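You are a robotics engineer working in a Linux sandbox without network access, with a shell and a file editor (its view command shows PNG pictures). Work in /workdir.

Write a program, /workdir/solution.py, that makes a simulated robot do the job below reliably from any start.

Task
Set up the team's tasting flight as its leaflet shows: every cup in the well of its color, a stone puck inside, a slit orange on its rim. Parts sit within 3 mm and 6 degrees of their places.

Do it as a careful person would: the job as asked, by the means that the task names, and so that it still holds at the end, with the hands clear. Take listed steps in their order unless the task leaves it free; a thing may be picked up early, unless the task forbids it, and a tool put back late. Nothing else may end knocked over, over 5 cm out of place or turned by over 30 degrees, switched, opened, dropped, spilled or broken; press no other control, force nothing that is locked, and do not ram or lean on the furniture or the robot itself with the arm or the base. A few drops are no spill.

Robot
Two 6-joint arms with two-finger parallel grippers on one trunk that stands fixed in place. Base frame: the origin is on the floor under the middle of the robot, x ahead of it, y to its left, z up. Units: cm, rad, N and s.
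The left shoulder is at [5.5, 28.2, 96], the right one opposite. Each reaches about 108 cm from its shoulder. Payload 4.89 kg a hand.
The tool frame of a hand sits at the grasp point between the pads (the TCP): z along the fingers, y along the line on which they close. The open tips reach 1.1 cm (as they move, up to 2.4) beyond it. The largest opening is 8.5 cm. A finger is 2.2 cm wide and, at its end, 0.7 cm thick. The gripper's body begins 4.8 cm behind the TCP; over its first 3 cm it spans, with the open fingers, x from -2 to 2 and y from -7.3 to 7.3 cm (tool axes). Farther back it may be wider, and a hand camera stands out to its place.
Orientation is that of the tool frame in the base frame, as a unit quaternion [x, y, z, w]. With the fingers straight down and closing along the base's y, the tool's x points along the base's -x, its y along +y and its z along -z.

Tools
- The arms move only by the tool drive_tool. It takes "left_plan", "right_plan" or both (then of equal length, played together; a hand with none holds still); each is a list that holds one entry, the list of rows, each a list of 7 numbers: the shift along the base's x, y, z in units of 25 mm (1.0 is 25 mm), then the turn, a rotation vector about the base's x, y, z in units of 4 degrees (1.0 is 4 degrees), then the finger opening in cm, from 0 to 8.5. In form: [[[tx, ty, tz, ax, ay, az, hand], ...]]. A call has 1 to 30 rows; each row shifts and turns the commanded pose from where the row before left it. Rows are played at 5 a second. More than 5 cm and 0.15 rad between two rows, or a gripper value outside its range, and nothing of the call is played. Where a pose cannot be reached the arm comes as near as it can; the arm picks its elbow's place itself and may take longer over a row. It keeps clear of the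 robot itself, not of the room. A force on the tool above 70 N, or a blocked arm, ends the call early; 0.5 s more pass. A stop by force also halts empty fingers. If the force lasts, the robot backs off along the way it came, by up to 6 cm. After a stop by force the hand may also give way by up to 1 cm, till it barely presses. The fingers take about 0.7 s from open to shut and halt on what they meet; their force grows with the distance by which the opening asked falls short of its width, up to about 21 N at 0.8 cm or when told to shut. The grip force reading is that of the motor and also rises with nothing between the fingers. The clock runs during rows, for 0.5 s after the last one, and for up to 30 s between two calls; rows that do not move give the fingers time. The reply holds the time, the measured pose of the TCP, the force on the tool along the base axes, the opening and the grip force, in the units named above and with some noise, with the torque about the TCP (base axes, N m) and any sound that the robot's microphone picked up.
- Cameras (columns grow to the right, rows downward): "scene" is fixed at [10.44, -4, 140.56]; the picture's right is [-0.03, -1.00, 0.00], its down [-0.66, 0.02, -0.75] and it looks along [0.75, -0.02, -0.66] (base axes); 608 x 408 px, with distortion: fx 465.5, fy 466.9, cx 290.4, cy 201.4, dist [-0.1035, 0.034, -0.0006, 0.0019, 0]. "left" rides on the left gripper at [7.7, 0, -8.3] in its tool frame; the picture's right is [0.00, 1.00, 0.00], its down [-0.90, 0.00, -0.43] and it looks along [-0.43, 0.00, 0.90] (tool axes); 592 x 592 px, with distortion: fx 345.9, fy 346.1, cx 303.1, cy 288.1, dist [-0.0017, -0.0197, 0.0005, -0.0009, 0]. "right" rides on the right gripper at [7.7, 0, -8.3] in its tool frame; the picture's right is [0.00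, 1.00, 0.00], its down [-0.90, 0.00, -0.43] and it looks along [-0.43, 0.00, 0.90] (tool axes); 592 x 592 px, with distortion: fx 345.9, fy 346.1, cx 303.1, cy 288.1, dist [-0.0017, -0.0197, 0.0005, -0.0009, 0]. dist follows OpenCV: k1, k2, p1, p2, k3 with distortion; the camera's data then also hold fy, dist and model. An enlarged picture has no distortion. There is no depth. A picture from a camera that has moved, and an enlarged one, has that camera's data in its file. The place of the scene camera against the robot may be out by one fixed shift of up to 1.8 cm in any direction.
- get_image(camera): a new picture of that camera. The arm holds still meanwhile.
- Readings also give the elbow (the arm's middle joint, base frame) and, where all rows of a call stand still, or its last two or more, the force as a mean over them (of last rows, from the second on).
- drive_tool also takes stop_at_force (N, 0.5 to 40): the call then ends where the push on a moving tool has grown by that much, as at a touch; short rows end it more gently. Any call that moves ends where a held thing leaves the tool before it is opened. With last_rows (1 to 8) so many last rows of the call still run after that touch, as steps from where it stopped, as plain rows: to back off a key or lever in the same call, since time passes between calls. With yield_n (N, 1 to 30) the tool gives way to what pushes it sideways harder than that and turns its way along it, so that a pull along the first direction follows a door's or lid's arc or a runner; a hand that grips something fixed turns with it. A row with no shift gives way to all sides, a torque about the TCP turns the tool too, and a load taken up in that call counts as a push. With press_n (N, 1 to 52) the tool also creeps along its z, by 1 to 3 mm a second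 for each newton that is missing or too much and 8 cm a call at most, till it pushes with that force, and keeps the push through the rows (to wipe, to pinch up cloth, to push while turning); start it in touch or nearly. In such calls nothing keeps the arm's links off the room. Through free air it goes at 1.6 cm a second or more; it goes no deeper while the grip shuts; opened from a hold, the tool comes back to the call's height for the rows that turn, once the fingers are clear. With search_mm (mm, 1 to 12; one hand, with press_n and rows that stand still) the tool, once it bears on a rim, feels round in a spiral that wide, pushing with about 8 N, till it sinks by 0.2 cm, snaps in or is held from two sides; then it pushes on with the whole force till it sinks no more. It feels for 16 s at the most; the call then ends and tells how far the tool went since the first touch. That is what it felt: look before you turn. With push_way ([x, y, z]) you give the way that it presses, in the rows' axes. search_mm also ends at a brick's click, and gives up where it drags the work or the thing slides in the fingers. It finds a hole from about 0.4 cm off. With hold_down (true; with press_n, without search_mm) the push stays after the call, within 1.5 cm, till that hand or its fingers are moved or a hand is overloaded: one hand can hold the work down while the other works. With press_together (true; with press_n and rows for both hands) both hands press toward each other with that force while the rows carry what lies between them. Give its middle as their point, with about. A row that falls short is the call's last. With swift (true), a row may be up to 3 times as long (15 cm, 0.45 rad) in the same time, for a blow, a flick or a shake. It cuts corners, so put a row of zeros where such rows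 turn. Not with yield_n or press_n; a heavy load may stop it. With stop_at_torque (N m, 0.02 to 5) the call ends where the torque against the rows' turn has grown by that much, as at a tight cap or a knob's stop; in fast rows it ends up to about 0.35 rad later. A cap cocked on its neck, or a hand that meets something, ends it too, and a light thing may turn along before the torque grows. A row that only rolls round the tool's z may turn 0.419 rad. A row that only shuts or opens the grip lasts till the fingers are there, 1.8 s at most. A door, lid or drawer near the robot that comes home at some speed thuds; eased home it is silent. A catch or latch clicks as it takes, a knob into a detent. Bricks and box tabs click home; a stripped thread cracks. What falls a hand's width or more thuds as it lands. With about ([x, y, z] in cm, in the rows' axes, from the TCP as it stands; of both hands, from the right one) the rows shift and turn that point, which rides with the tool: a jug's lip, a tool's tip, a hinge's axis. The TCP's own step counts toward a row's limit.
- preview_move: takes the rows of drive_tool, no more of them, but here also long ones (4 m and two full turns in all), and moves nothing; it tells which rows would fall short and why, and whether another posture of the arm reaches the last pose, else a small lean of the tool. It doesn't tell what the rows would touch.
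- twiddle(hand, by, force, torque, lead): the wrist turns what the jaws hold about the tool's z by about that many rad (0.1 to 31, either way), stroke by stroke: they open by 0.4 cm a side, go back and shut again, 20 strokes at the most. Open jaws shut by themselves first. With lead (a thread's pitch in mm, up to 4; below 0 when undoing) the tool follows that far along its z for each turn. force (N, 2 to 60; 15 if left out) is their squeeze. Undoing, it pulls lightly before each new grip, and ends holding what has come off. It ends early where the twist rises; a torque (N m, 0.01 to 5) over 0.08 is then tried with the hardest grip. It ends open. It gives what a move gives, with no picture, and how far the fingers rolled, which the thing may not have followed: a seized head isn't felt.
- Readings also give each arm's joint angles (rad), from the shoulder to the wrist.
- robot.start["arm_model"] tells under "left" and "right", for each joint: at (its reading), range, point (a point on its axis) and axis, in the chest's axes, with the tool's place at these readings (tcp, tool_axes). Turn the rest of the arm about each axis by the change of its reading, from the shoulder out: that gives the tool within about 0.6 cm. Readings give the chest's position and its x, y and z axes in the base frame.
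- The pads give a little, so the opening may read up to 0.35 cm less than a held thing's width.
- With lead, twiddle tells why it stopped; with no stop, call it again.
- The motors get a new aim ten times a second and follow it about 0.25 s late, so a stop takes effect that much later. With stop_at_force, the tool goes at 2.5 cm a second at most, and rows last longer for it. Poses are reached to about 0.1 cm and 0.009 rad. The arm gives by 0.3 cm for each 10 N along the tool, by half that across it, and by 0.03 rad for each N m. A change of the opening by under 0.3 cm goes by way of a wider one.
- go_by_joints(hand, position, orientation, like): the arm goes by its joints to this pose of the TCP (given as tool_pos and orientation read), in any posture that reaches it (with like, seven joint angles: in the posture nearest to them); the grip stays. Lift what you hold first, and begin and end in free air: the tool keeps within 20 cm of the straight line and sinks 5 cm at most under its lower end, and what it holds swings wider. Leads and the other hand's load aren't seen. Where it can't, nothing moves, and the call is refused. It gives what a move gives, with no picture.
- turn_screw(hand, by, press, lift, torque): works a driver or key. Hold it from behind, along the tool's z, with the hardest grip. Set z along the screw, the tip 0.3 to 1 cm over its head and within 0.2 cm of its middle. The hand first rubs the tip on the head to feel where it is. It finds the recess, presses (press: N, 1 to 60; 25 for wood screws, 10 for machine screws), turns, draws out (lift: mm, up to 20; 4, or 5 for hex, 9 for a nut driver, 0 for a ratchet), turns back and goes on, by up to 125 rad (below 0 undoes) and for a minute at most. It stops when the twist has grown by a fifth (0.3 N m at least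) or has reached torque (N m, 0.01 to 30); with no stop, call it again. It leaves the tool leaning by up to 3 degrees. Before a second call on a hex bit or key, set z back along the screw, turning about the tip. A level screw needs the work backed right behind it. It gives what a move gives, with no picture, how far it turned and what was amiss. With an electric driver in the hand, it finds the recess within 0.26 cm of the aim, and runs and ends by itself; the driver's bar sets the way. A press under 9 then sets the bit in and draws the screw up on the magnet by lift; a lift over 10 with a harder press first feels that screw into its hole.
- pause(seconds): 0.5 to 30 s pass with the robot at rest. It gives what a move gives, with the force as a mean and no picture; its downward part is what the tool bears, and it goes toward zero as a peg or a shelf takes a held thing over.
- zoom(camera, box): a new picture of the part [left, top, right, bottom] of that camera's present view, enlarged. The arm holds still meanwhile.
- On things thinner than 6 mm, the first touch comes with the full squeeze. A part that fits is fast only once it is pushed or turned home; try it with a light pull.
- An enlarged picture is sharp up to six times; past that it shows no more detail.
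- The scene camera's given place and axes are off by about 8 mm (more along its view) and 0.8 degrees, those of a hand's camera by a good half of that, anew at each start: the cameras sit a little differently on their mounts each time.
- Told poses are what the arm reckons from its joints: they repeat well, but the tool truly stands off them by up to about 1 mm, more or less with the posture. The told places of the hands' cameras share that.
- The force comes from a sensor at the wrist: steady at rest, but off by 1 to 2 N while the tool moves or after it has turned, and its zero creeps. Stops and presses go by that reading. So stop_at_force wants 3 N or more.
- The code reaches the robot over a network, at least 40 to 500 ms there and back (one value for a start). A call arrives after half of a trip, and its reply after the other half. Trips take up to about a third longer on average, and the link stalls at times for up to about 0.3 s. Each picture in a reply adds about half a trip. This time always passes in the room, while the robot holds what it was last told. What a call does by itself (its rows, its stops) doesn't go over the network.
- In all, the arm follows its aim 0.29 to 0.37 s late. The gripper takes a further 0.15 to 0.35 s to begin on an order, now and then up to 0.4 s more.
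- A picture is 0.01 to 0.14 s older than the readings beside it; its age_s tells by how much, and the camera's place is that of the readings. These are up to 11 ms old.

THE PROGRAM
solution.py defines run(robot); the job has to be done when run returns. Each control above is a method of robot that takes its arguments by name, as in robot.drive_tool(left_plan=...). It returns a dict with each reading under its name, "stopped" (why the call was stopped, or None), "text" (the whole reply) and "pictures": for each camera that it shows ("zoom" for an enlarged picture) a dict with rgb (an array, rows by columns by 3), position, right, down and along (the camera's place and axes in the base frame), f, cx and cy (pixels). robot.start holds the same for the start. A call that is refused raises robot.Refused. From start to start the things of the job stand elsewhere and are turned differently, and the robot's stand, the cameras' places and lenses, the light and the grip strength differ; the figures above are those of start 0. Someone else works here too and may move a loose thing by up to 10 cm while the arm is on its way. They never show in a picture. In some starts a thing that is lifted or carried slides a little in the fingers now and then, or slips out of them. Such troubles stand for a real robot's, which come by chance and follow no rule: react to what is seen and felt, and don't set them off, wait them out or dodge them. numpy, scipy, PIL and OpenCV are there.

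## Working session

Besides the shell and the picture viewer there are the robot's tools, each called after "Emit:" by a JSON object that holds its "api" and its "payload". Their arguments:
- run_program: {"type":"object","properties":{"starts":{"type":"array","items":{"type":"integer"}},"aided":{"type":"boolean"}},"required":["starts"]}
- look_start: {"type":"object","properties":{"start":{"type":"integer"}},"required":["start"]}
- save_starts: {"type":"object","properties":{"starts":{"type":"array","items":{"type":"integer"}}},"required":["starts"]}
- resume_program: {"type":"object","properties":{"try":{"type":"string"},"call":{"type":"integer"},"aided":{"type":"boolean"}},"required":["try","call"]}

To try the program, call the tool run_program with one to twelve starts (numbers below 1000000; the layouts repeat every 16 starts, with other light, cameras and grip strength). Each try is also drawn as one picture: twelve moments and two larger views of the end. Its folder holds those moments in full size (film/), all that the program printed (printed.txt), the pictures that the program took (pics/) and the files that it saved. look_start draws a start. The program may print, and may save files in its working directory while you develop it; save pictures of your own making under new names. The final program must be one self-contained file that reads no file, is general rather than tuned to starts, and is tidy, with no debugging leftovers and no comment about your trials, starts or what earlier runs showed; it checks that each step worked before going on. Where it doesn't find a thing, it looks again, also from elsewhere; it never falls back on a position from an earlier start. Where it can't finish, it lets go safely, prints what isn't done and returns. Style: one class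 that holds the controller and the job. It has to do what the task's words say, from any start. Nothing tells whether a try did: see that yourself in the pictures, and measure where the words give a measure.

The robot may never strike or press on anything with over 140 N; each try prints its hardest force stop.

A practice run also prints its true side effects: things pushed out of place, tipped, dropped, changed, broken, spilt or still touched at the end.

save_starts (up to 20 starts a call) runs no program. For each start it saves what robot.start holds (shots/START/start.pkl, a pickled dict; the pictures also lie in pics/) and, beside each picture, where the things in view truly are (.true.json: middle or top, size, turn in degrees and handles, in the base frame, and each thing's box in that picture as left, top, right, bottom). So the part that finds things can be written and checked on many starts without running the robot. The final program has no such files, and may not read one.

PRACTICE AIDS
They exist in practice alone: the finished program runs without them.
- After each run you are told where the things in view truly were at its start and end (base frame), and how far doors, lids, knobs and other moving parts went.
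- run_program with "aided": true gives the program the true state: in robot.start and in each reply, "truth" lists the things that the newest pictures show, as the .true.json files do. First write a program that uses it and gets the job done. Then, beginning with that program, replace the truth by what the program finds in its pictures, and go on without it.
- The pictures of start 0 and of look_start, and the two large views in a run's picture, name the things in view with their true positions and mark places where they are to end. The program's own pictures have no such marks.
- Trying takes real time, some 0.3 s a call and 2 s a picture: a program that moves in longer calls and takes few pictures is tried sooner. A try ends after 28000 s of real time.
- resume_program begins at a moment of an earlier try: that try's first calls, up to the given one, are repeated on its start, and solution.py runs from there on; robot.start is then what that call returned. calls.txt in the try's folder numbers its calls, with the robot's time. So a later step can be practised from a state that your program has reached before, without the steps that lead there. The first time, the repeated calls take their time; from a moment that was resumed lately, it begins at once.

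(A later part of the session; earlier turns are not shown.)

Emit:
{"api": "run_program", "payload": {"starts": [138,139,140,141,142,143,144,145,146,147], "aided": true}}

```text
start 138: the program ran to its end; ended at 666 s after 312 calls; force stops 0; side effects: none; picture: runs/030_start138/film.png
truly, at the start (base frame, cm): red tasting cup middle [93.6, -4.1, 76.8], turned -63.0 degrees; chilling stone puck middle [94.8, 25.2, 74.8], turned -66.0 degrees; orange half-wheel middle [67.1, -7.8, 75.9], turned 6.0 degrees; yellow tasting cup middle [66.0, 17.5, 76.8], turned 148.0 degrees; chilling stone puck middle [66.0, 36.3, 74.8], turned -98.0 degrees; orange half-wheel middle [67.6, -12.2, 75.9], turned 6.0 degrees; green tasting cup middle [92.8, -18.6, 76.8], turned -69.0 degrees; chilling stone puck middle [63.7, -0.6, 74.8], turned 144.0 degrees; orange half-wheel middle [68.0, -16.6, 75.9], turned 6.0 degrees; pink tasting cup middle [94.2, 11.0, 76.8], turned -85.0 degrees; chilling stone puck middle [66.7, 8.2, 74.8], turned 34.0 degrees; orange half-wheel middle [68.4, -20.9, 75.9], turned 6.0 degrees; blue tasting cup middle [70.7, 0.2, 76.8], turned 110.0 degrees; chilling stone puck middle [63.8, 24.4, 74.8], turned -4.0 degrees; orange half-wheel middle [68.9, -25.3, 75.9], turned 6.0 degrees; garnish rest middle [68.0, -16.6, 74.6], turned -84.0 degrees
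truly, at the end (base frame, cm): red tasting cup middle [80.0, 16.8, 77.7], turned -53.0 degrees; chilling stone puck middle [80.0, 0.1, 77.1], turned -72.0 degrees; orange half-wheel middle [82.1, 6.9, 80.3], turned -35.0 degrees; yellow tasting cup middle [80.0, 8.4, 77.7], turned 138.0 degrees; chilling stone puck middle [80.1, 16.8, 77.1], turned -114.0 degrees; orange half-wheel middle [82.0, 15.4, 80.3], turned -35.0 degrees; green tasting cup middle [80.0, 0.1, 77.7], turned -49.0 degrees; chilling stone puck middle [80.0, -8.4, 77.1], turned 138.0 degrees; orange half-wheel middle [82.1, -18.1, 80.3], turned -35.0 degrees; pink tasting cup middle [80.0, -8.3, 77.7], turned -105.0 degrees; chilling stone puck middle [80.0, -16.7, 77.1], turned 18.0 degrees; orange half-wheel middle [82.1, -9.8, 80.3], turned -35.0 degrees; blue tasting cup middle [80.0, -16.8, 77.7], turned 100.0 degrees; chilling stone puck middle [80.1, 8.4, 77.1], turned -27.0 degrees; orange half-wheel middle [82.0, -1.4, 80.3], turned 145.0 degrees
The tasting flight is set up.
calls 312 time 665.8

start 139: the program ran to its end; ended at 1697 s after 744 calls; force stops 0; side effects: none; picture: runs/030_start139/film.png
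truly, at the start (base frame, cm): red tasting cup middle [91.5, -7.6, 76.8], turned 156.0 degrees; chilling stone puck middle [46.3, 12.7, 74.8], turned -173.0 degrees; orange half-wheel middle [73.4, -31.3, 75.9], turned 32.0 degrees; yellow tasting cup middle [68.8, 13.4, 76.8], turned -48.0 degrees; chilling stone puck middle [45.0, -4.0, 74.8], turned 46.0 degrees; orange half-wheel middle [75.8, -35.0, 75.9], turned 32.0 degrees; green tasting cup middle [100.8, -19.8, 76.8], turned 177.0 degrees; chilling stone puck middle [56.7, -21.3, 74.8], turned -98.0 degrees; orange half-wheel middle [78.2, -38.7, 75.9], turned 32.0 degrees; pink tasting cup middle [72.5, 6.4, 76.8], turned 150.0 degrees; chilling stone puck middle [51.9, -6.6, 74.8], turned 157.0 degrees; orange half-wheel middle [80.5, -42.4, 75.9], turned 32.0 degrees; blue tasting cup middle [81.8, -1.0, 76.8], turned -109.0 degrees; chilling stone puck middle [69.2, -25.9, 74.8], turned -34.0 degrees; orange half-wheel middle [82.9, -46.2, 75.9], turned 32.0 degrees; garnish rest middle [78.2, -38.7, 74.6], turned -58.0 degrees
truly, at the end (base frame, cm): red tasting cup middle [58.8, -2.2, 77.7], turned 166.0 degrees; chilling stone puck middle [64.9, -8.1, 77.1], turned 178.0 degrees; orange half-wheel middle [61.3, -1.7, 80.3], turned 10.0 degrees; yellow tasting cup middle [64.8, -8.1, 77.7], turned -70.0 degrees; chilling stone puck middle [70.7, -14.1, 77.1], turned 18.0 degrees; orange half-wheel middle [73.1, -13.8, 80.3], turned 10.0 degrees; green tasting cup middle [70.6, -14.2, 77.7], turned -169.0 degrees; chilling stone puck middle [76.7, -20.1, 77.1], turned -94.0 degrees; orange half-wheel middle [78.2, -38.7, 75.9], turned 32.0 degrees; pink tasting cup middle [76.6, -20.1, 77.7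], turned 129.0 degrees; chilling stone puck middle [58.8, -2.2, 77.1], turned 148.0 degrees; orange half-wheel middle [79.1, -19.7, 80.3], turned 10.0 degrees; blue tasting cup middle [78.5, -0.9, 76.6], turned -30.0 degrees; chilling stone puck middle [69.2, -25.9, 74.8], turned -34.0 degrees; orange half-wheel middle [67.2, -7.6, 80.3], turned 10.0 degrees
the cup is not where it should be; looking again
the cup did not come up; looking again
a fallen cup had to be drawn clear; looking again
a fallen cup had to be drawn clear; looking again
a fallen cup had to be drawn clear; looking again
a fallen cup had to be drawn clear; looking again
a fallen cup had to be drawn clear; looking again
a fallen cup had to be drawn clear; looking again
a fallen cup had to be drawn clear; looking again
a fallen cup had to be drawn clear; looking again
Not done: the cup of the blue well is not in its place; the puck of the blue well is not in its place; the orange of the blue well is not in its place
calls 744 time 1697.1

start 140: the program ran to its end; ended at 584 s after 291 calls; force stops 0; side effects: none; picture: runs/030_start140/film.png
truly, at the start (base frame, cm): red tasting cup middle [93.4, -0.5, 76.8], turned -74.0 degrees; chilling stone puck middle [45.4, 8.6, 74.8], turned 3.0 degrees; orange half-wheel middle [80.7, -25.5, 75.9], turned 49.0 degrees; yellow tasting cup middle [72.0, 23.5, 76.8], turned 158.0 degrees; chilling stone puck middle [55.1, -3.3, 74.8], turned 9.0 degrees; orange half-wheel middle [84.0, -28.4, 75.9], turned 49.0 degrees; green tasting cup middle [97.0, -8.4, 76.8], turned -42.0 degrees; chilling stone puck middle [62.2, -2.8, 74.8], turned 56.0 degrees; orange half-wheel middle [87.3, -31.3, 75.9], turned 49.0 degrees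; pink tasting cup middle [77.1, 16.6, 76.8], turned -168.0 degrees; chilling stone puck middle [53.6, 4.0, 74.8], turned 28.0 degrees; orange half-wheel middle [90.6, -34.2, 75.9], turned 49.0 degrees; blue tasting cup middle [84.5, 5.4, 76.8], turned -51.0 degrees; chilling stone puck middle [73.6, -23.0, 74.8], turned -20.0 degrees; orange half-wheel middle [93.9, -37.1, 75.9], turned 49.0 degrees; garnish rest middle [87.3, -31.3, 74.6], turned -41.0 degrees
truly, at the end (base frame, cm): red tasting cup middle [66.0, 4.8, 77.7], turned -64.0 degrees; chilling stone puck middle [83.9, -12.9, 77.1], turned -20.0 degrees; orange half-wheel middle [68.4, 5.3, 80.3], turned 10.0 degrees; yellow tasting cup middle [71.9, -1.2, 77.7], turned 138.0 degrees; chilling stone puck middle [66.0, 4.8, 77.1], turned 11.0 degrees; orange half-wheel middle [74.4, -0.7, 80.3], turned 10.0 degrees; green tasting cup middle [77.8, -7.1, 77.7], turned -33.0 degrees; chilling stone puck middle [78.0, -7.1, 77.1], turned 48.0 degrees; orange half-wheel middle [80.3, -6.7, 80.3], turned 10.0 degrees; pink tasting cup middle [83.7, -13.0, 77.7], turned -178.0 degrees; chilling stone puck middle [72.1, -1.2, 77.1], turned 17.0 degrees; orange half-wheel middle [86.2, -12.5, 80.3], turned 10.0 degrees; blue tasting cup middle [89.7, -19.0, 77.7], turned -71.0 degrees; chilling stone puck middle [89.8, -18.9, 77.1], turned -25.0 degrees; orange half-wheel middle [92.2, -18.6, 80.3], turned 10.0 degrees
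The tasting flight is set up.
calls 291 time 584.3

start 141: the program ran to its end; ended at 765 s after 320 calls; force stops 0; side effects: none; picture: runs/030_start141/film.png
truly, at the start (base frame, cm): red tasting cup middle [64.6, -15.9, 76.8], turned -9.0 degrees; chilling stone puck middle [50.9, -2.7, 74.8], turned -4.0 degrees; orange half-wheel middle [78.0, -30.9, 75.9], turned 44.0 degrees; yellow tasting cup middle [69.4, 16.2, 76.8], turned 28.0 degrees; chilling stone puck middle [71.3, -20.8, 74.8], turned -120.0 degrees; orange half-wheel middle [81.0, -34.0, 75.9], turned 44.0 degrees; green tasting cup middle [93.4, -6.0, 76.8], turned 5.0 degrees; chilling stone puck middle [58.1, -7.8, 74.8], turned 9.0 degrees; orange half-wheel middle [84.1, -37.2, 75.9], turned 44.0 degrees; pink tasting cup middle [76.4, 6.9, 76.8], turned -21.0 degrees; chilling stone puck middle [44.8, 13.2, 74.8], turned -115.0 degrees; orange half-wheel middle [87.2, -40.3, 75.9], turned 44.0 degrees; blue tasting cup middle [84.9, 3.2, 76.8], turned -51.0 degrees; chilling stone puck middle [54.7, -13.1, 74.8], turned 43.0 degrees; orange half-wheel middle [90.3, -43.5, 75.9], turned 44.0 degrees; garnish rest middle [84.1, -37.2, 74.6], turned -46.0 degrees
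truly, at the end (base frame, cm): red tasting cup middle [62.4, 1.3, 77.7], turned 1.0 degrees; chilling stone puck middle [80.2, -16.5, 77.1], turned -24.0 degrees; orange half-wheel middle [82.6, -16.2, 80.3], turned 10.0 degrees; yellow tasting cup middle [68.3, -4.7, 77.7], turned 8.0 degrees; chilling stone puck middle [62.4, 1.2, 77.1], turned -86.0 degrees; orange half-wheel middle [76.7, -10.2, 80.3], turned 10.0 degrees; green tasting cup middle [74.2, -10.6, 77.7], turned 5.0 degrees; chilling stone puck middle [68.4, -4.7, 77.1], turned 9.0 degrees; orange half-wheel middle [64.9, 1.7, 80.3], turned 10.0 degrees; pink tasting cup middle [80.2, -16.6, 77.7], turned -31.0 degrees; chilling stone puck middle [86.3, -22.5, 77.1], turned -153.0 degrees; orange half-wheel middle [70.8, -4.3, 80.3], turned 10.0 degrees; blue tasting cup middle [86.2, -22.5, 77.7], turned -56.0 degrees; chilling stone puck middle [74.3, -10.6, 77.1], turned 43.0 degrees; orange half-wheel middle [88.7, -22.1, 80.3], turned 10.0 degrees
the cup is not where it should be; looking again
The tasting flight is set up.
calls 320 time 764.9

start 142: the program ran to its end; ended at 802 s after 408 calls; force stops 0; side effects: none; picture: runs/030_start142/film.png
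truly, at the start (base frame, cm): red tasting cup middle [92.0, -3.2, 76.8], turned -45.0 degrees; chilling stone puck middle [48.4, 2.9, 74.8], turned 135.0 degrees; orange half-wheel middle [80.0, -24.5, 75.9], turned 45.0 degrees; yellow tasting cup middle [76.4, 19.5, 76.8], turned 133.0 degrees; chilling stone puck middle [48.0, 15.5, 74.8], turned 160.0 degrees; orange half-wheel middle [83.1, -27.6, 75.9], turned 45.0 degrees; green tasting cup middle [100.5, -11.9, 76.8], turned -60.0 degrees; chilling stone puck middle [66.3, -14.2, 74.8], turned -37.0 degrees; orange half-wheel middle [86.2, -30.8, 75.9], turned 45.0 degrees; pink tasting cup middle [79.5, 10.8, 76.8], turned -57.0 degrees; chilling stone puck middle [40.9, 9.4, 74.8], turned 71.0 degrees; orange half-wheel middle [89.3, -33.9, 75.9], turned 45.0 degrees; blue tasting cup middle [88.9, 5.5, 76.8], turned -29.0 degrees; chilling stone puck middle [62.4, -3.2, 74.8], turned -172.0 degrees; orange half-wheel middle [92.3, -37.0, 75.9], turned 45.0 degrees; hockey stick serving board middle [81.2, -6.2, 74.9], turned -45.0 degrees
truly, at the end (base frame, cm): red tasting cup middle [66.0, 4.8, 77.7], turned -35.0 degrees; chilling stone puck middle [66.1, 4.8, 77.1], turned 152.0 degrees; orange half-wheel middle [68.4, 5.2, 80.3], turned 10.0 degrees; yellow tasting cup middle [71.8, -1.1, 77.7], turned 112.0 degrees; chilling stone puck middle [83.9, -13.0, 77.1], turned 137.0 degrees; orange half-wheel middle [74.3, -0.6, 80.3], turned 10.0 degrees; green tasting cup middle [77.9, -7.1, 77.7], turned -47.0 degrees; chilling stone puck middle [71.9, -1.1, 77.1], turned -28.0 degrees; orange half-wheel middle [80.3, -6.6, 80.3], turned 10.0 degrees; pink tasting cup middle [83.8, -13.1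, 77.7], turned -67.0 degrees; chilling stone puck middle [89.9, -18.9, 77.1], turned 31.0 degrees; orange half-wheel middle [86.2, -12.6, 80.3], turned 10.0 degrees; blue tasting cup middle [89.7, -19.0, 77.7], turned -35.0 degrees; chilling stone puck middle [78.0, -7.1, 77.1], turned 175.0 degrees; orange half-wheel middle [92.2, -18.6, 80.3], turned 9.0 degrees
the cup did not come up; looking again
the cup is not where it should be; looking again
the puck did not come up; looking again
the puck did not come up; looking again
The tasting flight is set up.
calls 408 time 802.1

start 143: the program ran to its end; ended at 624 s after 297 calls; force stops 0; side effects: none; picture: runs/030_start143/film.png
truly, at the start (base frame, cm): red tasting cup middle [75.6, 60.9, 76.8], turned -17.0 degrees; chilling stone puck middle [55.5, 31.8, 74.8], turned 29.0 degrees; orange half-wheel middle [79.9, 33.9, 75.9], turned 81.0 degrees; yellow tasting cup middle [28.8, 31.8, 76.8], turned -30.0 degrees; chilling stone puck middle [42.5, 36.2, 74.8], turned -123.0 degrees; orange half-wheel middle [84.3, 33.2, 75.9], turned 81.0 degrees; green tasting cup middle [87.8, 61.3, 76.8], turned 9.0 degrees; chilling stone puck middle [69.4, 30.4, 74.8], turned 29.0 degrees; orange half-wheel middle [88.6, 32.5, 75.9], turned 81.0 degrees; pink tasting cup middle [51.5, 60.5, 76.8], turned 8.0 degrees; chilling stone puck middle [43.1, 30.3, 74.8], turned -58.0 degrees; orange half-wheel middle [93.0, 31.8, 75.9], turned 81.0 degrees; blue tasting cup middle [65.3, 61.8, 76.8], turned 46.0 degrees; chilling stone puck middle [63.5, 34.4, 74.8], turned 15.0 degrees; orange half-wheel middle [97.3, 31.1, 75.9], turned 81.0 degrees; tasting flight leaflet middle [63.1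, 78.7, 87.3], turned -3.0 degrees
truly, at the end (base frame, cm): red tasting cup middle [48.2, 45.1, 77.7], turned -17.0 degrees; chilling stone puck middle [73.5, 45.3, 77.1], turned 51.0 degrees; orange half-wheel middle [83.2, 47.1, 80.3], turned 55.0 degrees; yellow tasting cup middle [56.7, 45.0, 77.7], turned -20.0 degrees; chilling stone puck middle [81.8, 45.1, 77.1], turned -112.0 degrees; orange half-wheel middle [74.8, 47.2, 80.3], turned 55.0 degrees; green tasting cup middle [65.0, 44.9, 77.7], turned -1.0 degrees; chilling stone puck middle [56.6, 45.1, 77.1], turned 60.0 degrees; orange half-wheel middle [66.4, 47.0, 80.3], turned 55.0 degrees; pink tasting cup middle [73.4, 45.1, 77.7], turned -12.0 degrees; chilling stone puck middle [48.2, 45.2, 77.1], turned -33.0 degrees; orange half-wheel middle [58.1, 47.1, 80.3], turned 55.0 degrees; blue tasting cup middle [81.8, 45.1, 77.7], turned 27.0 degrees; chilling stone puck middle [65.0, 45.1, 77.1], turned 34.0 degrees; orange half-wheel middle [49.7, 47.1, 80.3], turned 55.0 degrees; hockey stick serving board middle [66.8, 48.1, 74.9], turned 0.0 degrees
The tasting flight is set up.
calls 297 time 624.1

start 144: the program ran to its end; ended at 623 s after 301 calls; force stops 0; side effects: none; picture: runs/030_start144/film.png
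truly, at the start (base frame, cm): red tasting cup middle [88.8, -3.8, 76.8], turned -42.0 degrees; chilling stone puck middle [50.0, -3.5, 74.8], turned 171.0 degrees; orange half-wheel middle [75.4, -32.5, 75.9], turned 46.0 degrees; yellow tasting cup middle [77.2, 21.4, 76.8], turned 43.0 degrees; chilling stone puck middle [53.2, -11.0, 74.8], turned 16.0 degrees; orange half-wheel middle [78.5, -35.6, 75.9], turned 46.0 degrees; green tasting cup middle [96.3, -9.1, 76.8], turned -104.0 degrees; chilling stone puck middle [71.4, -27.7, 74.8], turned 117.0 degrees; orange half-wheel middle [81.7, -38.7, 75.9], turned 46.0 degrees; pink tasting cup middle [77.1, 9.5, 76.8], turned 103.0 degrees; chilling stone puck middle [61.6, -18.7, 74.8], turned -47.0 degrees; orange half-wheel middle [84.8, -41.8, 75.9], turned 46.0 degrees; blue tasting cup middle [81.9, 1.4, 76.8], turned -39.0 degrees; chilling stone puck middle [68.8, -16.4, 74.8], turned -161.0 degrees; orange half-wheel middle [88.0, -44.8, 75.9], turned 46.0 degrees; hockey stick serving board middle [77.7, -9.7, 74.9], turned -45.0 degrees
truly, at the end (base frame, cm): red tasting cup middle [62.4, 1.3, 77.7], turned -31.0 degrees; chilling stone puck middle [62.6, 1.3, 77.1], turned -179.0 degrees; orange half-wheel middle [82.7, -16.1, 80.3], turned 10.0 degrees; yellow tasting cup middle [68.4, -4.7, 77.7], turned 23.0 degrees; chilling stone puck middle [80.3, -16.5, 77.1], turned 3.0 degrees; orange half-wheel middle [76.8, -10.1, 80.3], turned 10.0 degrees; green tasting cup middle [74.3, -10.6, 77.7], turned -105.0 degrees; chilling stone puck middle [74.4, -10.6, 77.1], turned 135.0 degrees; orange half-wheel middle [70.8, -4.2, 80.3], turned 10.0 degrees; pink tasting cup middle [80.3,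 -16.6, 77.7], turned 84.0 degrees; chilling stone puck middle [68.5, -4.6, 77.1], turned -35.0 degrees; orange half-wheel middle [64.8, 1.8, 80.3], turned 10.0 degrees; blue tasting cup middle [86.2, -22.5, 77.7], turned -49.0 degrees; chilling stone puck middle [86.3, -22.5, 77.1], turned -173.0 degrees; orange half-wheel middle [88.6, -22.0, 80.3], turned 10.0 degrees
The tasting flight is set up.
calls 301 time 622.9

start 145: the program ran to its end; ended at 610 s after 311 calls; force stops 0; side effects: none; picture: runs/030_start145/film.png
truly, at the start (base frame, cm): red tasting cup middle [96.5, 2.3, 76.8], turned -131.0 degrees; chilling stone puck middle [66.2, -4.3, 74.8], turned -71.0 degrees; orange half-wheel middle [81.7, -24.3, 75.9], turned 52.0 degrees; yellow tasting cup middle [77.9, 22.0, 76.8], turned -65.0 degrees; chilling stone puck middle [57.2, 5.7, 74.8], turned 47.0 degrees; orange half-wheel middle [85.2, -27.0, 75.9], turned 52.0 degrees; green tasting cup middle [103.4, -2.1, 76.8], turned -27.0 degrees; chilling stone puck middle [64.3, -11.2, 74.8], turned -14.0 degrees; orange half-wheel middle [88.7, -29.7, 75.9], turned 52.0 degrees; pink tasting cup middle [86.2, 15.2, 76.8], turned -49.0 degrees; chilling stone puck middle [50.2, 8.9, 74.8], turned 72.0 degrees; orange half-wheel middle [92.2, -32.3, 75.9], turned 52.0 degrees; blue tasting cup middle [91.1, 8.9, 76.8], turned -23.0 degrees; chilling stone puck middle [73.2, -11.9, 74.8], turned 96.0 degrees; orange half-wheel middle [95.6, -35.0, 75.9], turned 52.0 degrees; hockey stick serving board middle [84.8, -2.6, 74.9], turned -45.0 degrees
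truly, at the end (base frame, cm): red tasting cup middle [69.5, 8.3, 77.7], turned -131.0 degrees; chilling stone puck middle [69.6, 8.3, 77.1], turned -56.0 degrees; orange half-wheel middle [71.9, 8.7, 80.3], turned 10.0 degrees; yellow tasting cup middle [75.4, 2.3, 77.7], turned -74.0 degrees; chilling stone puck middle [87.3, -9.4, 77.1], turned 23.0 degrees; orange half-wheel middle [77.8, 2.8, 80.3], turned -170.0 degrees; green tasting cup middle [81.3, -3.6, 77.7], turned -16.0 degrees; chilling stone puck middle [81.4, -3.5, 77.1], turned 8.0 degrees; orange half-wheel middle [95.7, -15.0, 80.3], turned 10.0 degrees; pink tasting cup middle [87.3, -9.5, 77.7], turned -60.0 degrees; chilling stone puck middle [93.2, -15.4, 77.1], turned 51.0 degrees; orange half-wheel middle [83.8, -3.1, 80.3], turned 10.0 degrees; blue tasting cup middle [93.2, -15.4, 77.7], turned -32.0 degrees; chilling stone puck middle [75.4, 2.3, 77.1], turned 102.0 degrees; orange half-wheel middle [89.7, -9.0, 80.3], turned 10.0 degrees
The tasting flight is set up.
calls 311 time 609.8

start 146: the program ran to its end; ended at 654 s after 321 calls; force stops 0; side effects: none; picture: runs/030_start146/film.png
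truly, at the start (base frame, cm): red tasting cup middle [86.4, -8.2, 76.8], turned -26.0 degrees; chilling stone puck middle [38.6, -0.1, 74.8], turned 51.0 degrees; orange half-wheel middle [69.0, -30.1, 75.9], turned 39.0 degrees; yellow tasting cup middle [65.5, 16.2, 76.8], turned 12.0 degrees; chilling stone puck middle [40.9, 7.7, 74.8], turned 85.0 degrees; orange half-wheel middle [71.8, -33.5, 75.9], turned 39.0 degrees; green tasting cup middle [98.5, -19.4, 76.8], turned 48.0 degrees; chilling stone puck middle [64.6, -24.4, 74.8], turned 150.0 degrees; orange half-wheel middle [74.5, -36.9, 75.9], turned 39.0 degrees; pink tasting cup middle [74.1, 7.0, 76.8], turned -139.0 degrees; chilling stone puck middle [46.5, -12.5, 74.8], turned 97.0 degrees; orange half-wheel middle [77.3, -40.4, 75.9], turned 39.0 degrees; blue tasting cup middle [80.4, -0.5, 76.8], turned -43.0 degrees; chilling stone puck middle [56.2, -12.4, 74.8], turned 81.0 degrees; orange half-wheel middle [80.1, -43.8, 75.9], turned 39.0 degrees; garnish rest middle [74.5, -36.9, 74.6], turned -51.0 degrees
truly, at the end (base frame, cm): red tasting cup middle [58.9, -2.3, 77.7], turned -16.0 degrees; chilling stone puck middle [64.8, -8.2, 77.1], turned 29.0 degrees; orange half-wheel middle [85.0, -25.5, 80.3], turned 10.0 degrees; yellow tasting cup middle [64.7, -8.2, 77.7], turned -7.0 degrees; chilling stone puck middle [58.9, -2.3, 77.1], turned 88.0 degrees; orange half-wheel middle [73.1, -13.7, 80.3], turned 10.0 degrees; green tasting cup middle [70.7, -14.1, 77.7], turned 57.0 degrees; chilling stone puck middle [70.7, -14.1, 77.1], turned 155.0 degrees; orange half-wheel middle [61.4, -1.8, 80.3], turned 10.0 degrees; pink tasting cup middle [76.6, -20.0, 77.7], turned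 -160.0 degrees; chilling stone puck middle [82.7, -26.0, 77.1], turned 82.0 degrees; orange half-wheel middle [67.1, -7.8, 80.3], turned 10.0 degrees; blue tasting cup middle [82.6, -26.0, 77.7], turned -63.0 degrees; chilling stone puck middle [76.7, -20.1, 77.1], turned 59.0 degrees; orange half-wheel middle [79.1, -19.6, 80.3], turned 10.0 degrees
the puck did not come up; looking again
The tasting flight is set up.
calls 321 time 653.4

start 147: the program ran to its end; ended at 654 s after 301 calls; force stops 0; side effects: none; picture: runs/030_start147/film.png
truly, at the start (base frame, cm): red tasting cup middle [78.6, -14.1, 76.8], turned 7.0 degrees; chilling stone puck middle [71.1, -4.3, 74.8], turned 28.0 degrees; orange half-wheel middle [84.2, -21.5, 75.9], turned 47.0 degrees; yellow tasting cup middle [78.5, 25.3, 76.8], turned 71.0 degrees; chilling stone puck middle [63.2, 1.7, 74.8], turned -112.0 degrees; orange half-wheel middle [87.4, -24.5, 75.9], turned 47.0 degrees; green tasting cup middle [102.6, -1.1, 76.8], turned -104.0 degrees; chilling stone puck middle [55.6, 7.7, 74.8], turned 92.0 degrees; orange half-wheel middle [90.6, -27.5, 75.9], turned 47.0 degrees; pink tasting cup middle [85.2, 15.5, 76.8], turned -96.0 degrees; chilling stone puck middle [72.9, -9.9, 74.8], turned 41.0 degrees; orange half-wheel middle [93.8, -30.5, 75.9], turned 47.0 degrees; blue tasting cup middle [92.8, 8.0, 76.8], turned -67.0 degrees; chilling stone puck middle [72.9, -18.0, 74.8], turned -140.0 degrees; orange half-wheel middle [96.9, -33.6, 75.9], turned 47.0 degrees; hockey stick serving board middle [84.8, -2.6, 74.9], turned -45.0 degrees
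truly, at the end (base frame, cm): red tasting cup middle [69.4, 8.3, 77.7], turned 27.0 degrees; chilling stone puck middle [69.5, 8.3, 77.1], turned 41.0 degrees; orange half-wheel middle [71.8, 8.7, 80.3], turned 10.0 degrees; yellow tasting cup middle [75.4, 2.4, 77.7], turned 51.0 degrees; chilling stone puck middle [93.2, -15.4, 77.1], turned -129.0 degrees; orange half-wheel middle [95.7, -15.0, 80.3], turned 10.0 degrees; green tasting cup middle [81.3, -3.5, 77.7], turned -104.0 degrees; chilling stone puck middle [87.4, -9.4, 77.1], turned 69.0 degrees; orange half-wheel middle [77.9, 2.9, 80.3], turned 10.0 degrees; pink tasting cup middle [87.3, -9.4, 77.7], turned -105.0 degrees; chilling stone puck middle [75.5, 2.5, 77.1], turned 57.0 degrees; orange half-wheel middle [83.8, -3.0, 80.3], turned 10.0 degrees; blue tasting cup middle [93.3, -15.4, 77.7], turned -77.0 degrees; chilling stone puck middle [81.3, -3.4, 77.1], turned -128.0 degrees; orange half-wheel middle [89.8, -9.0, 80.3], turned 10.0 degrees
The tasting flight is set up.
calls 301 time 653.8
```

```bash
cd /workdir; grep -n -v "^  well\|^  cup \|^  pucks\|^  rack\|^  colors\|^  spot\|^  inspect\|^  puck lies\|fit " runs/030_start139/trace.txt | cut -c1-330 | head -90
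```

```text
1:survey call 0 t0
23:survey done call 24 board [ 70.69 -14.12 -45.05] c c c c c p p p p p o o o o o
24:take cup call 24 t43 right lean 20 cost 1.1 [100.71 -19.87  74.    10.     0.  ] -> [ 70.69 -14.12  74.9   20.     0.  ]
27:  fingers 4.0: gap 5.15 grip 27.6 F[-0.2  0.4 -0.4]
29:  SLIDE [-0.   -0.   -3.19  0.   -0.  ]
31:  call 36 STOP the force on the tool changed by as much as was asked; the c [ 70.87 -14.06  82.51  20.    20.46] F[-0.3  0.2  1.6] gap 5.11
32:  left 0.18
33:  fingers 6.9: gap 6.95 grip 0.0 F[-0.7  0.2  0.6]
35:take cup call 39 t83 right lean 10 cost 0.6 [91.49 -7.6  74.   20.    0.  ] -> [58.82 -2.23 74.9  30.    0.  ]
38:  fingers 4.0: gap 5.15 grip 28.3 F[-0.1 -0.3 -0.2]
41:  call 52 STOP the force on the tool changed by as much as was asked; the c [58.88 -2.12 79.23 30.03 10.22] F[0.4 0.3 1.4] gap 5.15
42:  left -0.01
43:  fingers 6.9: gap 6.95 grip 0.0 F[-0.2  0.2  0.1]
45:take cup call 55 t116 left lean -0 cost 0.0 [ 68.73  13.41  74.   340.     0.  ] -> [ 64.76  -8.17  74.9  330.     0.  ]
48:  TROUBLE the cup is not where it should be
49:survey call 62 t133
77:survey done call 77 board [ 70.67 -14.14 -45.06] c0 c2 c c c p p p p p o o o o o
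78:take cup call 77 t160 left lean -0 cost 0.0 [ 66.31  18.91  74.   350.     0.  ] -> [ 64.74  -8.2   74.9  330.     0.  ]
81:  fingers 4.0: gap 5.18 grip 27.3 F[-0.5  0.7  0. ]
84:  call 91 STOP the force on the tool changed by as much as was asked; the c [ 64.85  -8.21  79.22 -29.8   -0.03] F[ 0.  -0.3  0.7] gap 5.18
85:  left 0.01
86:  fingers 6.9: gap 6.88 grip 0.1 F[-0.5 -0.3  0.2]
88:take cup call 94 t201 right lean -0 cost 0.0 [72.45  6.41 74.   30.    0.  ] -> [ 76.61 -20.09  74.9   10.     0.  ]
91:  fingers 4.0: gap 5.15 grip 27.7 F[-0.4  0.  -0.7]
94:  call 108 STOP the force on the tool changed by as much as was asked; the c [ 76.74 -20.09  79.3    9.87   0.23] F[0.2 0.1 0.1] gap 5.15
95:  left -0.02
96:  fingers 6.9: gap 6.95 grip 0.2 F[ 0.   0.4 -0.5]
98:take cup call 111 t240 right lean -0 cost 0.1 [ 81.74  -0.99  74.   330.     0.  ] -> [ 82.54 -26.04  74.9  310.     0.  ]
101:  fingers 4.0: gap 5.15 grip 27.9 F[-0.3 -0.6  1.2]
102:  call 118 STOP the held thing left the tool; the commanded pose is now the  [ 81.79  -1.04  87.93 -30.02  -0.14] F[-1.   0.2  0.7] gap 4.0
103:  TROUBLE the cup did not come up
104:  fingers 6.4: gap 6.41 grip 0.0 F[-0.8  0.4  0.4]
105:survey call 120 t259
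152:  fallen [81.79 -1.03 74.  ] [(0.81, 'cup', array([79.22, -5.45, 76.6 , 60.31, 90.  ])), (0.75, 'cup', array([79.22, -5.45, 76.6 , 60.39, 90.  ])), (0.65, 'cup', array([ 76.5 , -10.2 ,  76.6 , 239.92,  90.  ])), (0.52, 'cup', array([ 75.82, -11.38,  76.6 , 240.16,  90.  ])), (0.42, 'cup', array([ 80.34,  -9.1 ,  77.53, 330.3
153:survey done call 163 board [ 70.66 -14.11 -45.02] c0 c1 c2 c3 p p p p p o o o o o c
154:  shove cup [79.22 -5.45 76.6  60.31 90.  ] [2.   3.46 0.  ]
155:  call 167 STOP the force on the tool changed by as much as was asked; the c [ 78.32  -7.12  81.59 140.01   0.04] F[ 0.3 -0.5 -0.1] gap 0.0
156:  touch 0.00
157:  TROUBLE a fallen cup had to be drawn clear
158:survey call 172 t388
205:  fallen [74.55 -4.16 74.  ] [(0.81, 'cup', array([81.08, -2.34, 76.6 , 60.94, 90.  ])), (0.71, 'cup', array([81.08, -2.34, 76.6 , 60.31, 90.  ])), (0.69, 'cup', array([80.92, -2.22, 76.6 , 63.28, 90.  ])), (0.66, 'cup', array([81.06, -2.34, 76.6 , 60.89, 89.58])), (0.44, 'cup', array([ 77.02,  -3.53,  75.66, 151.  ,  53.23]
206:survey done call 215 board [ 70.66 -14.12 -45.08] c0 c1 c2 c3 p p p p p o o o o o c
207:  shove cup [81.08 -2.34 76.6  60.94 90.  ] [-2.   -3.46  0.  ]
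208:  call 219 STOP the force on the tool changed by as much as was asked; the c [ 79.38  -5.45  81.56 139.87  -0.04] F[-1.   0.5  0.2] gap 0.0
209:  touch -0.03
210:  TROUBLE a fallen cup had to be drawn clear
211:survey call 224 t518
258:  fallen [75.62 -2.44 74.  ] [(0.86, 'cup', array([78.95, -5.88, 76.6 , 60.47, 90.  ])), (0.64, 'cup', array([ 76.28, -10.54,  76.55, 240.78,  86.67])), (0.58, 'cup', array([ 67.7 ,  -8.82,  84.23, 225.07, 111.04])), (0.51, 'cup', array([77.98, -5.53, 76.6 , 71.17, 90.  ])), (0.44, 'cup', array([ 80.47,  -9.53,  76.25, 333.0
259:survey done call 267 board [ 70.67 -14.13 -45.11] c0 c1 c2 c3 p p p p p o o o o o c
260:  shove cup [78.95 -5.88 76.6  60.47 90.  ] [1.04 3.86 0.  ]
261:  call 271 STOP the force on the tool changed by as much as was asked; the c [ 77.57  -8.39  81.6  140.01   0.22] F[-0.4  0.1  0.6] gap 0.0
262:  touch 0.01
263:  TROUBLE a fallen cup had to be drawn clear
264:survey call 276 t648
311:  fallen [73.81 -5.15 74.  ] [(0.78, 'cup', array([79.94, -2.02, 76.6 , 60.23, 90.  ])), (0.77, 'cup', array([79.95, -2.03, 76.6 , 60.55, 90.  ])), (0.61, 'cup', array([ 77.2 ,  -6.76,  76.6 , 239.53,  90.  ])), (0.47, 'cup', array([ 76.03,  -2.74,  75.86, 149.71,  55.31])), (0.46, 'cup', array([81.  , -2.67, 76.6 , 50.08, 9
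312:survey done call 319 board [ 70.68 -14.14 -45.19] c0 c1 c2 c3 p p p p p o o o o o c
313:  shove cup [79.94 -2.02 76.6  60.23 90.  ] [-2.   -3.46  0.  ]
314:  call 323 STOP the force on the tool changed by as much as was asked; the c [ 78.15  -5.15  81.57 140.01  -0.04] F[ 0.2 -0.1  0. ] gap 0.0
315:  touch -0.02
316:  TROUBLE a fallen cup had to be drawn clear
317:survey call 328 t780
364:  fallen [74.38 -2.21 74.  ] [(0.85, 'cup', array([77.96, -5.5 , 76.6 , 60.47, 90.  ])), (0.65, 'cup', array([ 75.28, -10.16,  76.53, 240.94,  86.56])), (0.47, 'cup', array([76.79, -4.99, 76.6 , 70.86, 90.  ])), (0.44, 'cup', array([ 79.46,  -9.17,  76.25, 332.65,  60.  ]))]
365:survey done call 371 board [ 70.67 -14.14 -45.1 ] c0 c1 c2 c3 p p p p p o o o o o c
366:  shove cup [77.96 -5.5  76.6  60.47 90.  ] [1.04 3.86 0.  ]
367:  call 375 STOP the force on the tool changed by as much as was asked; the c [ 76.66  -7.98  81.58 140.01   0.  ] F[0.2 0.  0.2] gap 0.0
368:  touch -0.01
369:  TROUBLE a fallen cup had to be drawn clear
370:survey call 380 t909
417:  fallen [72.89 -4.82 74.  ] [(0.8, 'cup', array([79.03, -1.86, 76.6 , 60.7 , 90.  ])), (0.78, 'cup', array([79.03, -1.85, 76.6 , 60.7 , 90.  ])), (0.63, 'cup', array([ 76.28,  -6.57,  76.6 , 239.14,  90.  ])), (0.49, 'cup', array([ 75.57,  -7.75,  76.6 , 239.45,  90.  ])), (0.49, 'cup', array([79.89, -2.35, 76.6 , 51.56, 90
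418:survey done call 423 board [ 70.65 -14.11 -45.08] c0 c1 c2 c3 p p p p p o o o o o c
419:  shove cup [79.03 -1.86 76.6  60.7  90.  ] [1.04 3.86 0.  ]
420:  call 427 STOP the force on the tool changed by as much as was asked; the c [ 77.71  -4.31  81.58 140.01  -0.07] F[ 0.2 -0.1  1.2] gap 0.0
421:  touch -0.01
422:  TROUBLE a fallen cup had to be drawn clear
423:survey call 432 t1041
470:  fallen [73.96 -1.28 74.  ] [(0.77, 'cup', array([80.02,  1.67, 76.6 , 60.08, 90.  ])), (0.76, 'cup', array([80.01,  1.67, 76.6 , 60.08, 90.  ])), (0.61, 'cup', array([ 77.29,  -3.09,  76.6 , 240.78,  90.  ])), (0.48, 'cup', array([ 76.55,  -4.23,  76.6 , 239.38,  90.  ])), (0.47, 'cup', array([ 76.06,   1.  ,  75.87, 148.8
471:survey done call 475 board [ 70.67 -14.12 -45.08] c0 c1 c2 c3 p p p p p o o o o o c
472:  shove cup [80.02  1.67 76.6  60.08 90.  ] [-2.   -3.46  0.  ]
473:  call 479 STOP the force on the tool changed by as much as was asked; the c [ 78.61  -0.76  81.58 149.98  -0.03] F[0.1 0.3 0.6] gap 0.0
474:  touch -0.01
475:  TROUBLE a fallen cup had to be drawn clear
476:survey call 484 t1170
523:  fallen [74.38  1.43 74.  ] [(0.85, 'cup', array([77.94, -1.88, 76.6 , 58.98, 90.  ])), (0.67, 'cup', array([ 75.16,  -6.59,  76.6 , 240.08,  90.  ])), (0.48, 'cup', array([ 79.03,  -5.66,  76.09, 329.09,  84.17])), (0.44, 'cup', array([ 74.08,  -2.62,  76.34, 149.17,  80.94]))]
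524:survey done call 528 board [ 70.68 -14.14 -45.1 ] c0 c1 c2 c3 p p p p p o o o o o c
525:  shove cup [77.94 -1.88 76.6  58.98 90.  ] [2.   3.46 0.  ]
526:  call 532 STOP the force on the tool changed by as much as was asked; the c [76.5  -4.34 81.51 80.02 -0.01] F[0.2 0.1 1.3] gap 0.0
527:  touch -0.08
528:  TROUBLE a fallen cup had to be drawn clear
529:survey call 537 t1306
560:survey done call 574 board [ 70.68 -14.14 -45.08] c0 c1 c2 c3 p p p p p o o o o o
```

```bash
cd /workdir; for s in 142 146 141; do echo == $s; grep -n -B6 "TROUBLE" runs/030_start$s/trace.txt | cut -c1-220; done
```

```text
== 142
23-survey done call 24 board [ 77.8   -7.08 -44.98] c c c c c p p p p p o o o o o
24-take cup call 24 t42 right lean -30 cost 1.5 [100.44 -11.89  74.   220.    -0.  ] -> [ 77.8   -7.08  74.9  230.    -0.  ]
25-  fit 26 cup [100.48 -11.82  74.   220.     0.  ] d[-0.08 -0.02  0.    0.    0.  ] 0.95/1.00
26-  fit 29 cup [100.46 -11.88  74.   220.     0.  ] d[0.05 0.03 0.   0.   0.  ] 0.98/1.00
27-  fingers 4.0: gap 5.12 grip 20.6 F[-0.6  0.3 -0.2]
28-  call 31 STOP the held thing left the tool; the commanded pose is now the  [ 100.4   -11.83   87.99 -139.73  -30.07] F[-0.4 -0.1  0. ] gap 4.0
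29:  TROUBLE the cup did not come up
--
72-  left 0.01
73-  fingers 6.9: gap 6.88 grip 0.1 F[-0.3 -0.3 -0.5]
74-  fit 80 cup [65.99  4.81 74.9  60.    0.  ] d[ 0.02 -0.07  0.    0.    0.  ] 0.94/1.00
75-take cup call 80 t174 right lean 20 cost 0.8 [88.87  5.44 74.   20.    0.  ] -> [ 89.68 -18.95  74.9   10.     0.  ]
76-  fit 82 cup [88.96  5.53 74.   20.    0.  ] d[0.11 0.06 0.   0.   0.  ] 0.96/1.00
77-  fit 85 cup [89.15  5.91 74.   20.    0.  ] d[0.31 0.29 0.   0.   0.  ] 0.11/1.00
78:  TROUBLE the cup is not where it should be
--
137-  fit 153 cup [ 89.71 -19.    74.9  280.     0.  ] d[0.03 0.07 0.   0.   0.  ] 0.95/1.00
138-take puck call 153 t330 left lean -0 cost 0.0 [ 48.34   2.88  74.   330.     0.  ] -> [ 66.     4.75  80.25 340.     0.  ]
139-  fit 156 puck [ 48.41   2.91  74.   330.     0.  ] d[0.05 0.07 0.   0.   0.  ] 0.99/1.00
140-  fit 159 puck [ 48.45   2.87  74.   330.     0.  ] d[ 0.05 -0.02  0.    0.    0.  ] 0.85/1.00
141-  fingers 1.8: gap 2.95 grip 20.9 F[-0.2  0.2 -0.2]
142-  call 161 STOP the held thing left the tool; the commanded pose is now the  [ 48.45   2.93  84.43 -30.27   0.25] F[ 0.1  0.4 -0.7] gap 1.8
143:  TROUBLE the puck did not come up
--
210-  puck lies flat [-0.   -0.03  0.  ]
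211-take puck call 241 t489 right lean -0 cost 0.0 [62.34 -3.25 74.   30.    0.  ] -> [77.88 -7.01 80.25 20.    0.  ]
212-  fit 243 puck [62.35 -3.2  74.   30.    0.  ] d[0.03 0.04 0.   0.   0.  ] 0.95/1.00
213-  fit 246 puck [62.47 -3.14 74.   30.    0.  ] d[ 0.13 -0.01  0.    0.    0.  ] 0.92/1.00
214-  fingers 1.8: gap 3.0 grip 20.8 F[-0.3 -0.1  0.7]
215-  call 248 STOP the held thing left the tool; the commanded pose is now the  [62.35 -3.27 84.41 30.27 -0.14] F[-0.3 -0.3 -0.8] gap 1.76
216:  TROUBLE the puck did not come up
== 146
118-  puck lies flat [-0.03  0.09  0.  ]
119-take puck call 175 t368 right lean -0 cost 0.0 [ 64.59 -24.44  74.   340.     0.  ] -> [ 70.65 -14.07  80.25 350.     0.  ]
120-  fit 177 puck [ 64.64 -24.41  74.   340.     0.  ] d[0.04 0.05 0.   0.   0.  ] 1.00/1.00
121-  fit 180 puck [ 64.71 -24.46  74.   340.     0.  ] d[ 0.08 -0.02  0.    0.    0.  ] 0.95/1.00
122-  fingers 1.8: gap 2.96 grip 39.4 F[-0.2  0.1  0.8]
123-  call 182 STOP the held thing left the tool; the commanded pose is now the  [ 64.63 -24.43  84.4  -20.04   0.02] F[-0.3  0.2  0. ] gap 1.84
124:  TROUBLE the puck did not come up
== 141
21-  colors [[0.96, 0.0, 0.0, 0.02, 0.0], [0.0, 0.0, 0.9, 0.0, 0.0], [0.0, 0.93, 0.0, 0.0, 0.0], [0.01, 0.0, 0.0, 0.94, 0.0], [0.0, 0.0, 0.0, 0.0, 0.95]]
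22-  pucks [(0.92, 0.97), (0.97, 0.94), (0.81, 0.94), (0.89, 0.92), (0.96, 0.92), (0.22, 0.57), (0.28, 0.49), (0.23, 0.42)]
23-survey done call 24 board [ 74.26 -10.62 -45.06] c c c c c p p p p p o o o o o
24-take cup call 24 t52 right lean 20 cost 0.8 [93.34 -6.05 74.   10.    0.  ] -> [ 74.26 -10.62  74.9   10.     0.  ]
25-  fit 26 cup [93.36 -5.99 74.   10.    0.  ] d[0.03 0.06 0.   0.   0.  ] 0.94/1.00
26-  fit 29 cup [93.72 -5.65 74.   10.    0.  ] d[0.42 0.27 0.   0.   0.  ] 0.13/1.00
27:  TROUBLE the cup is not where it should be
```

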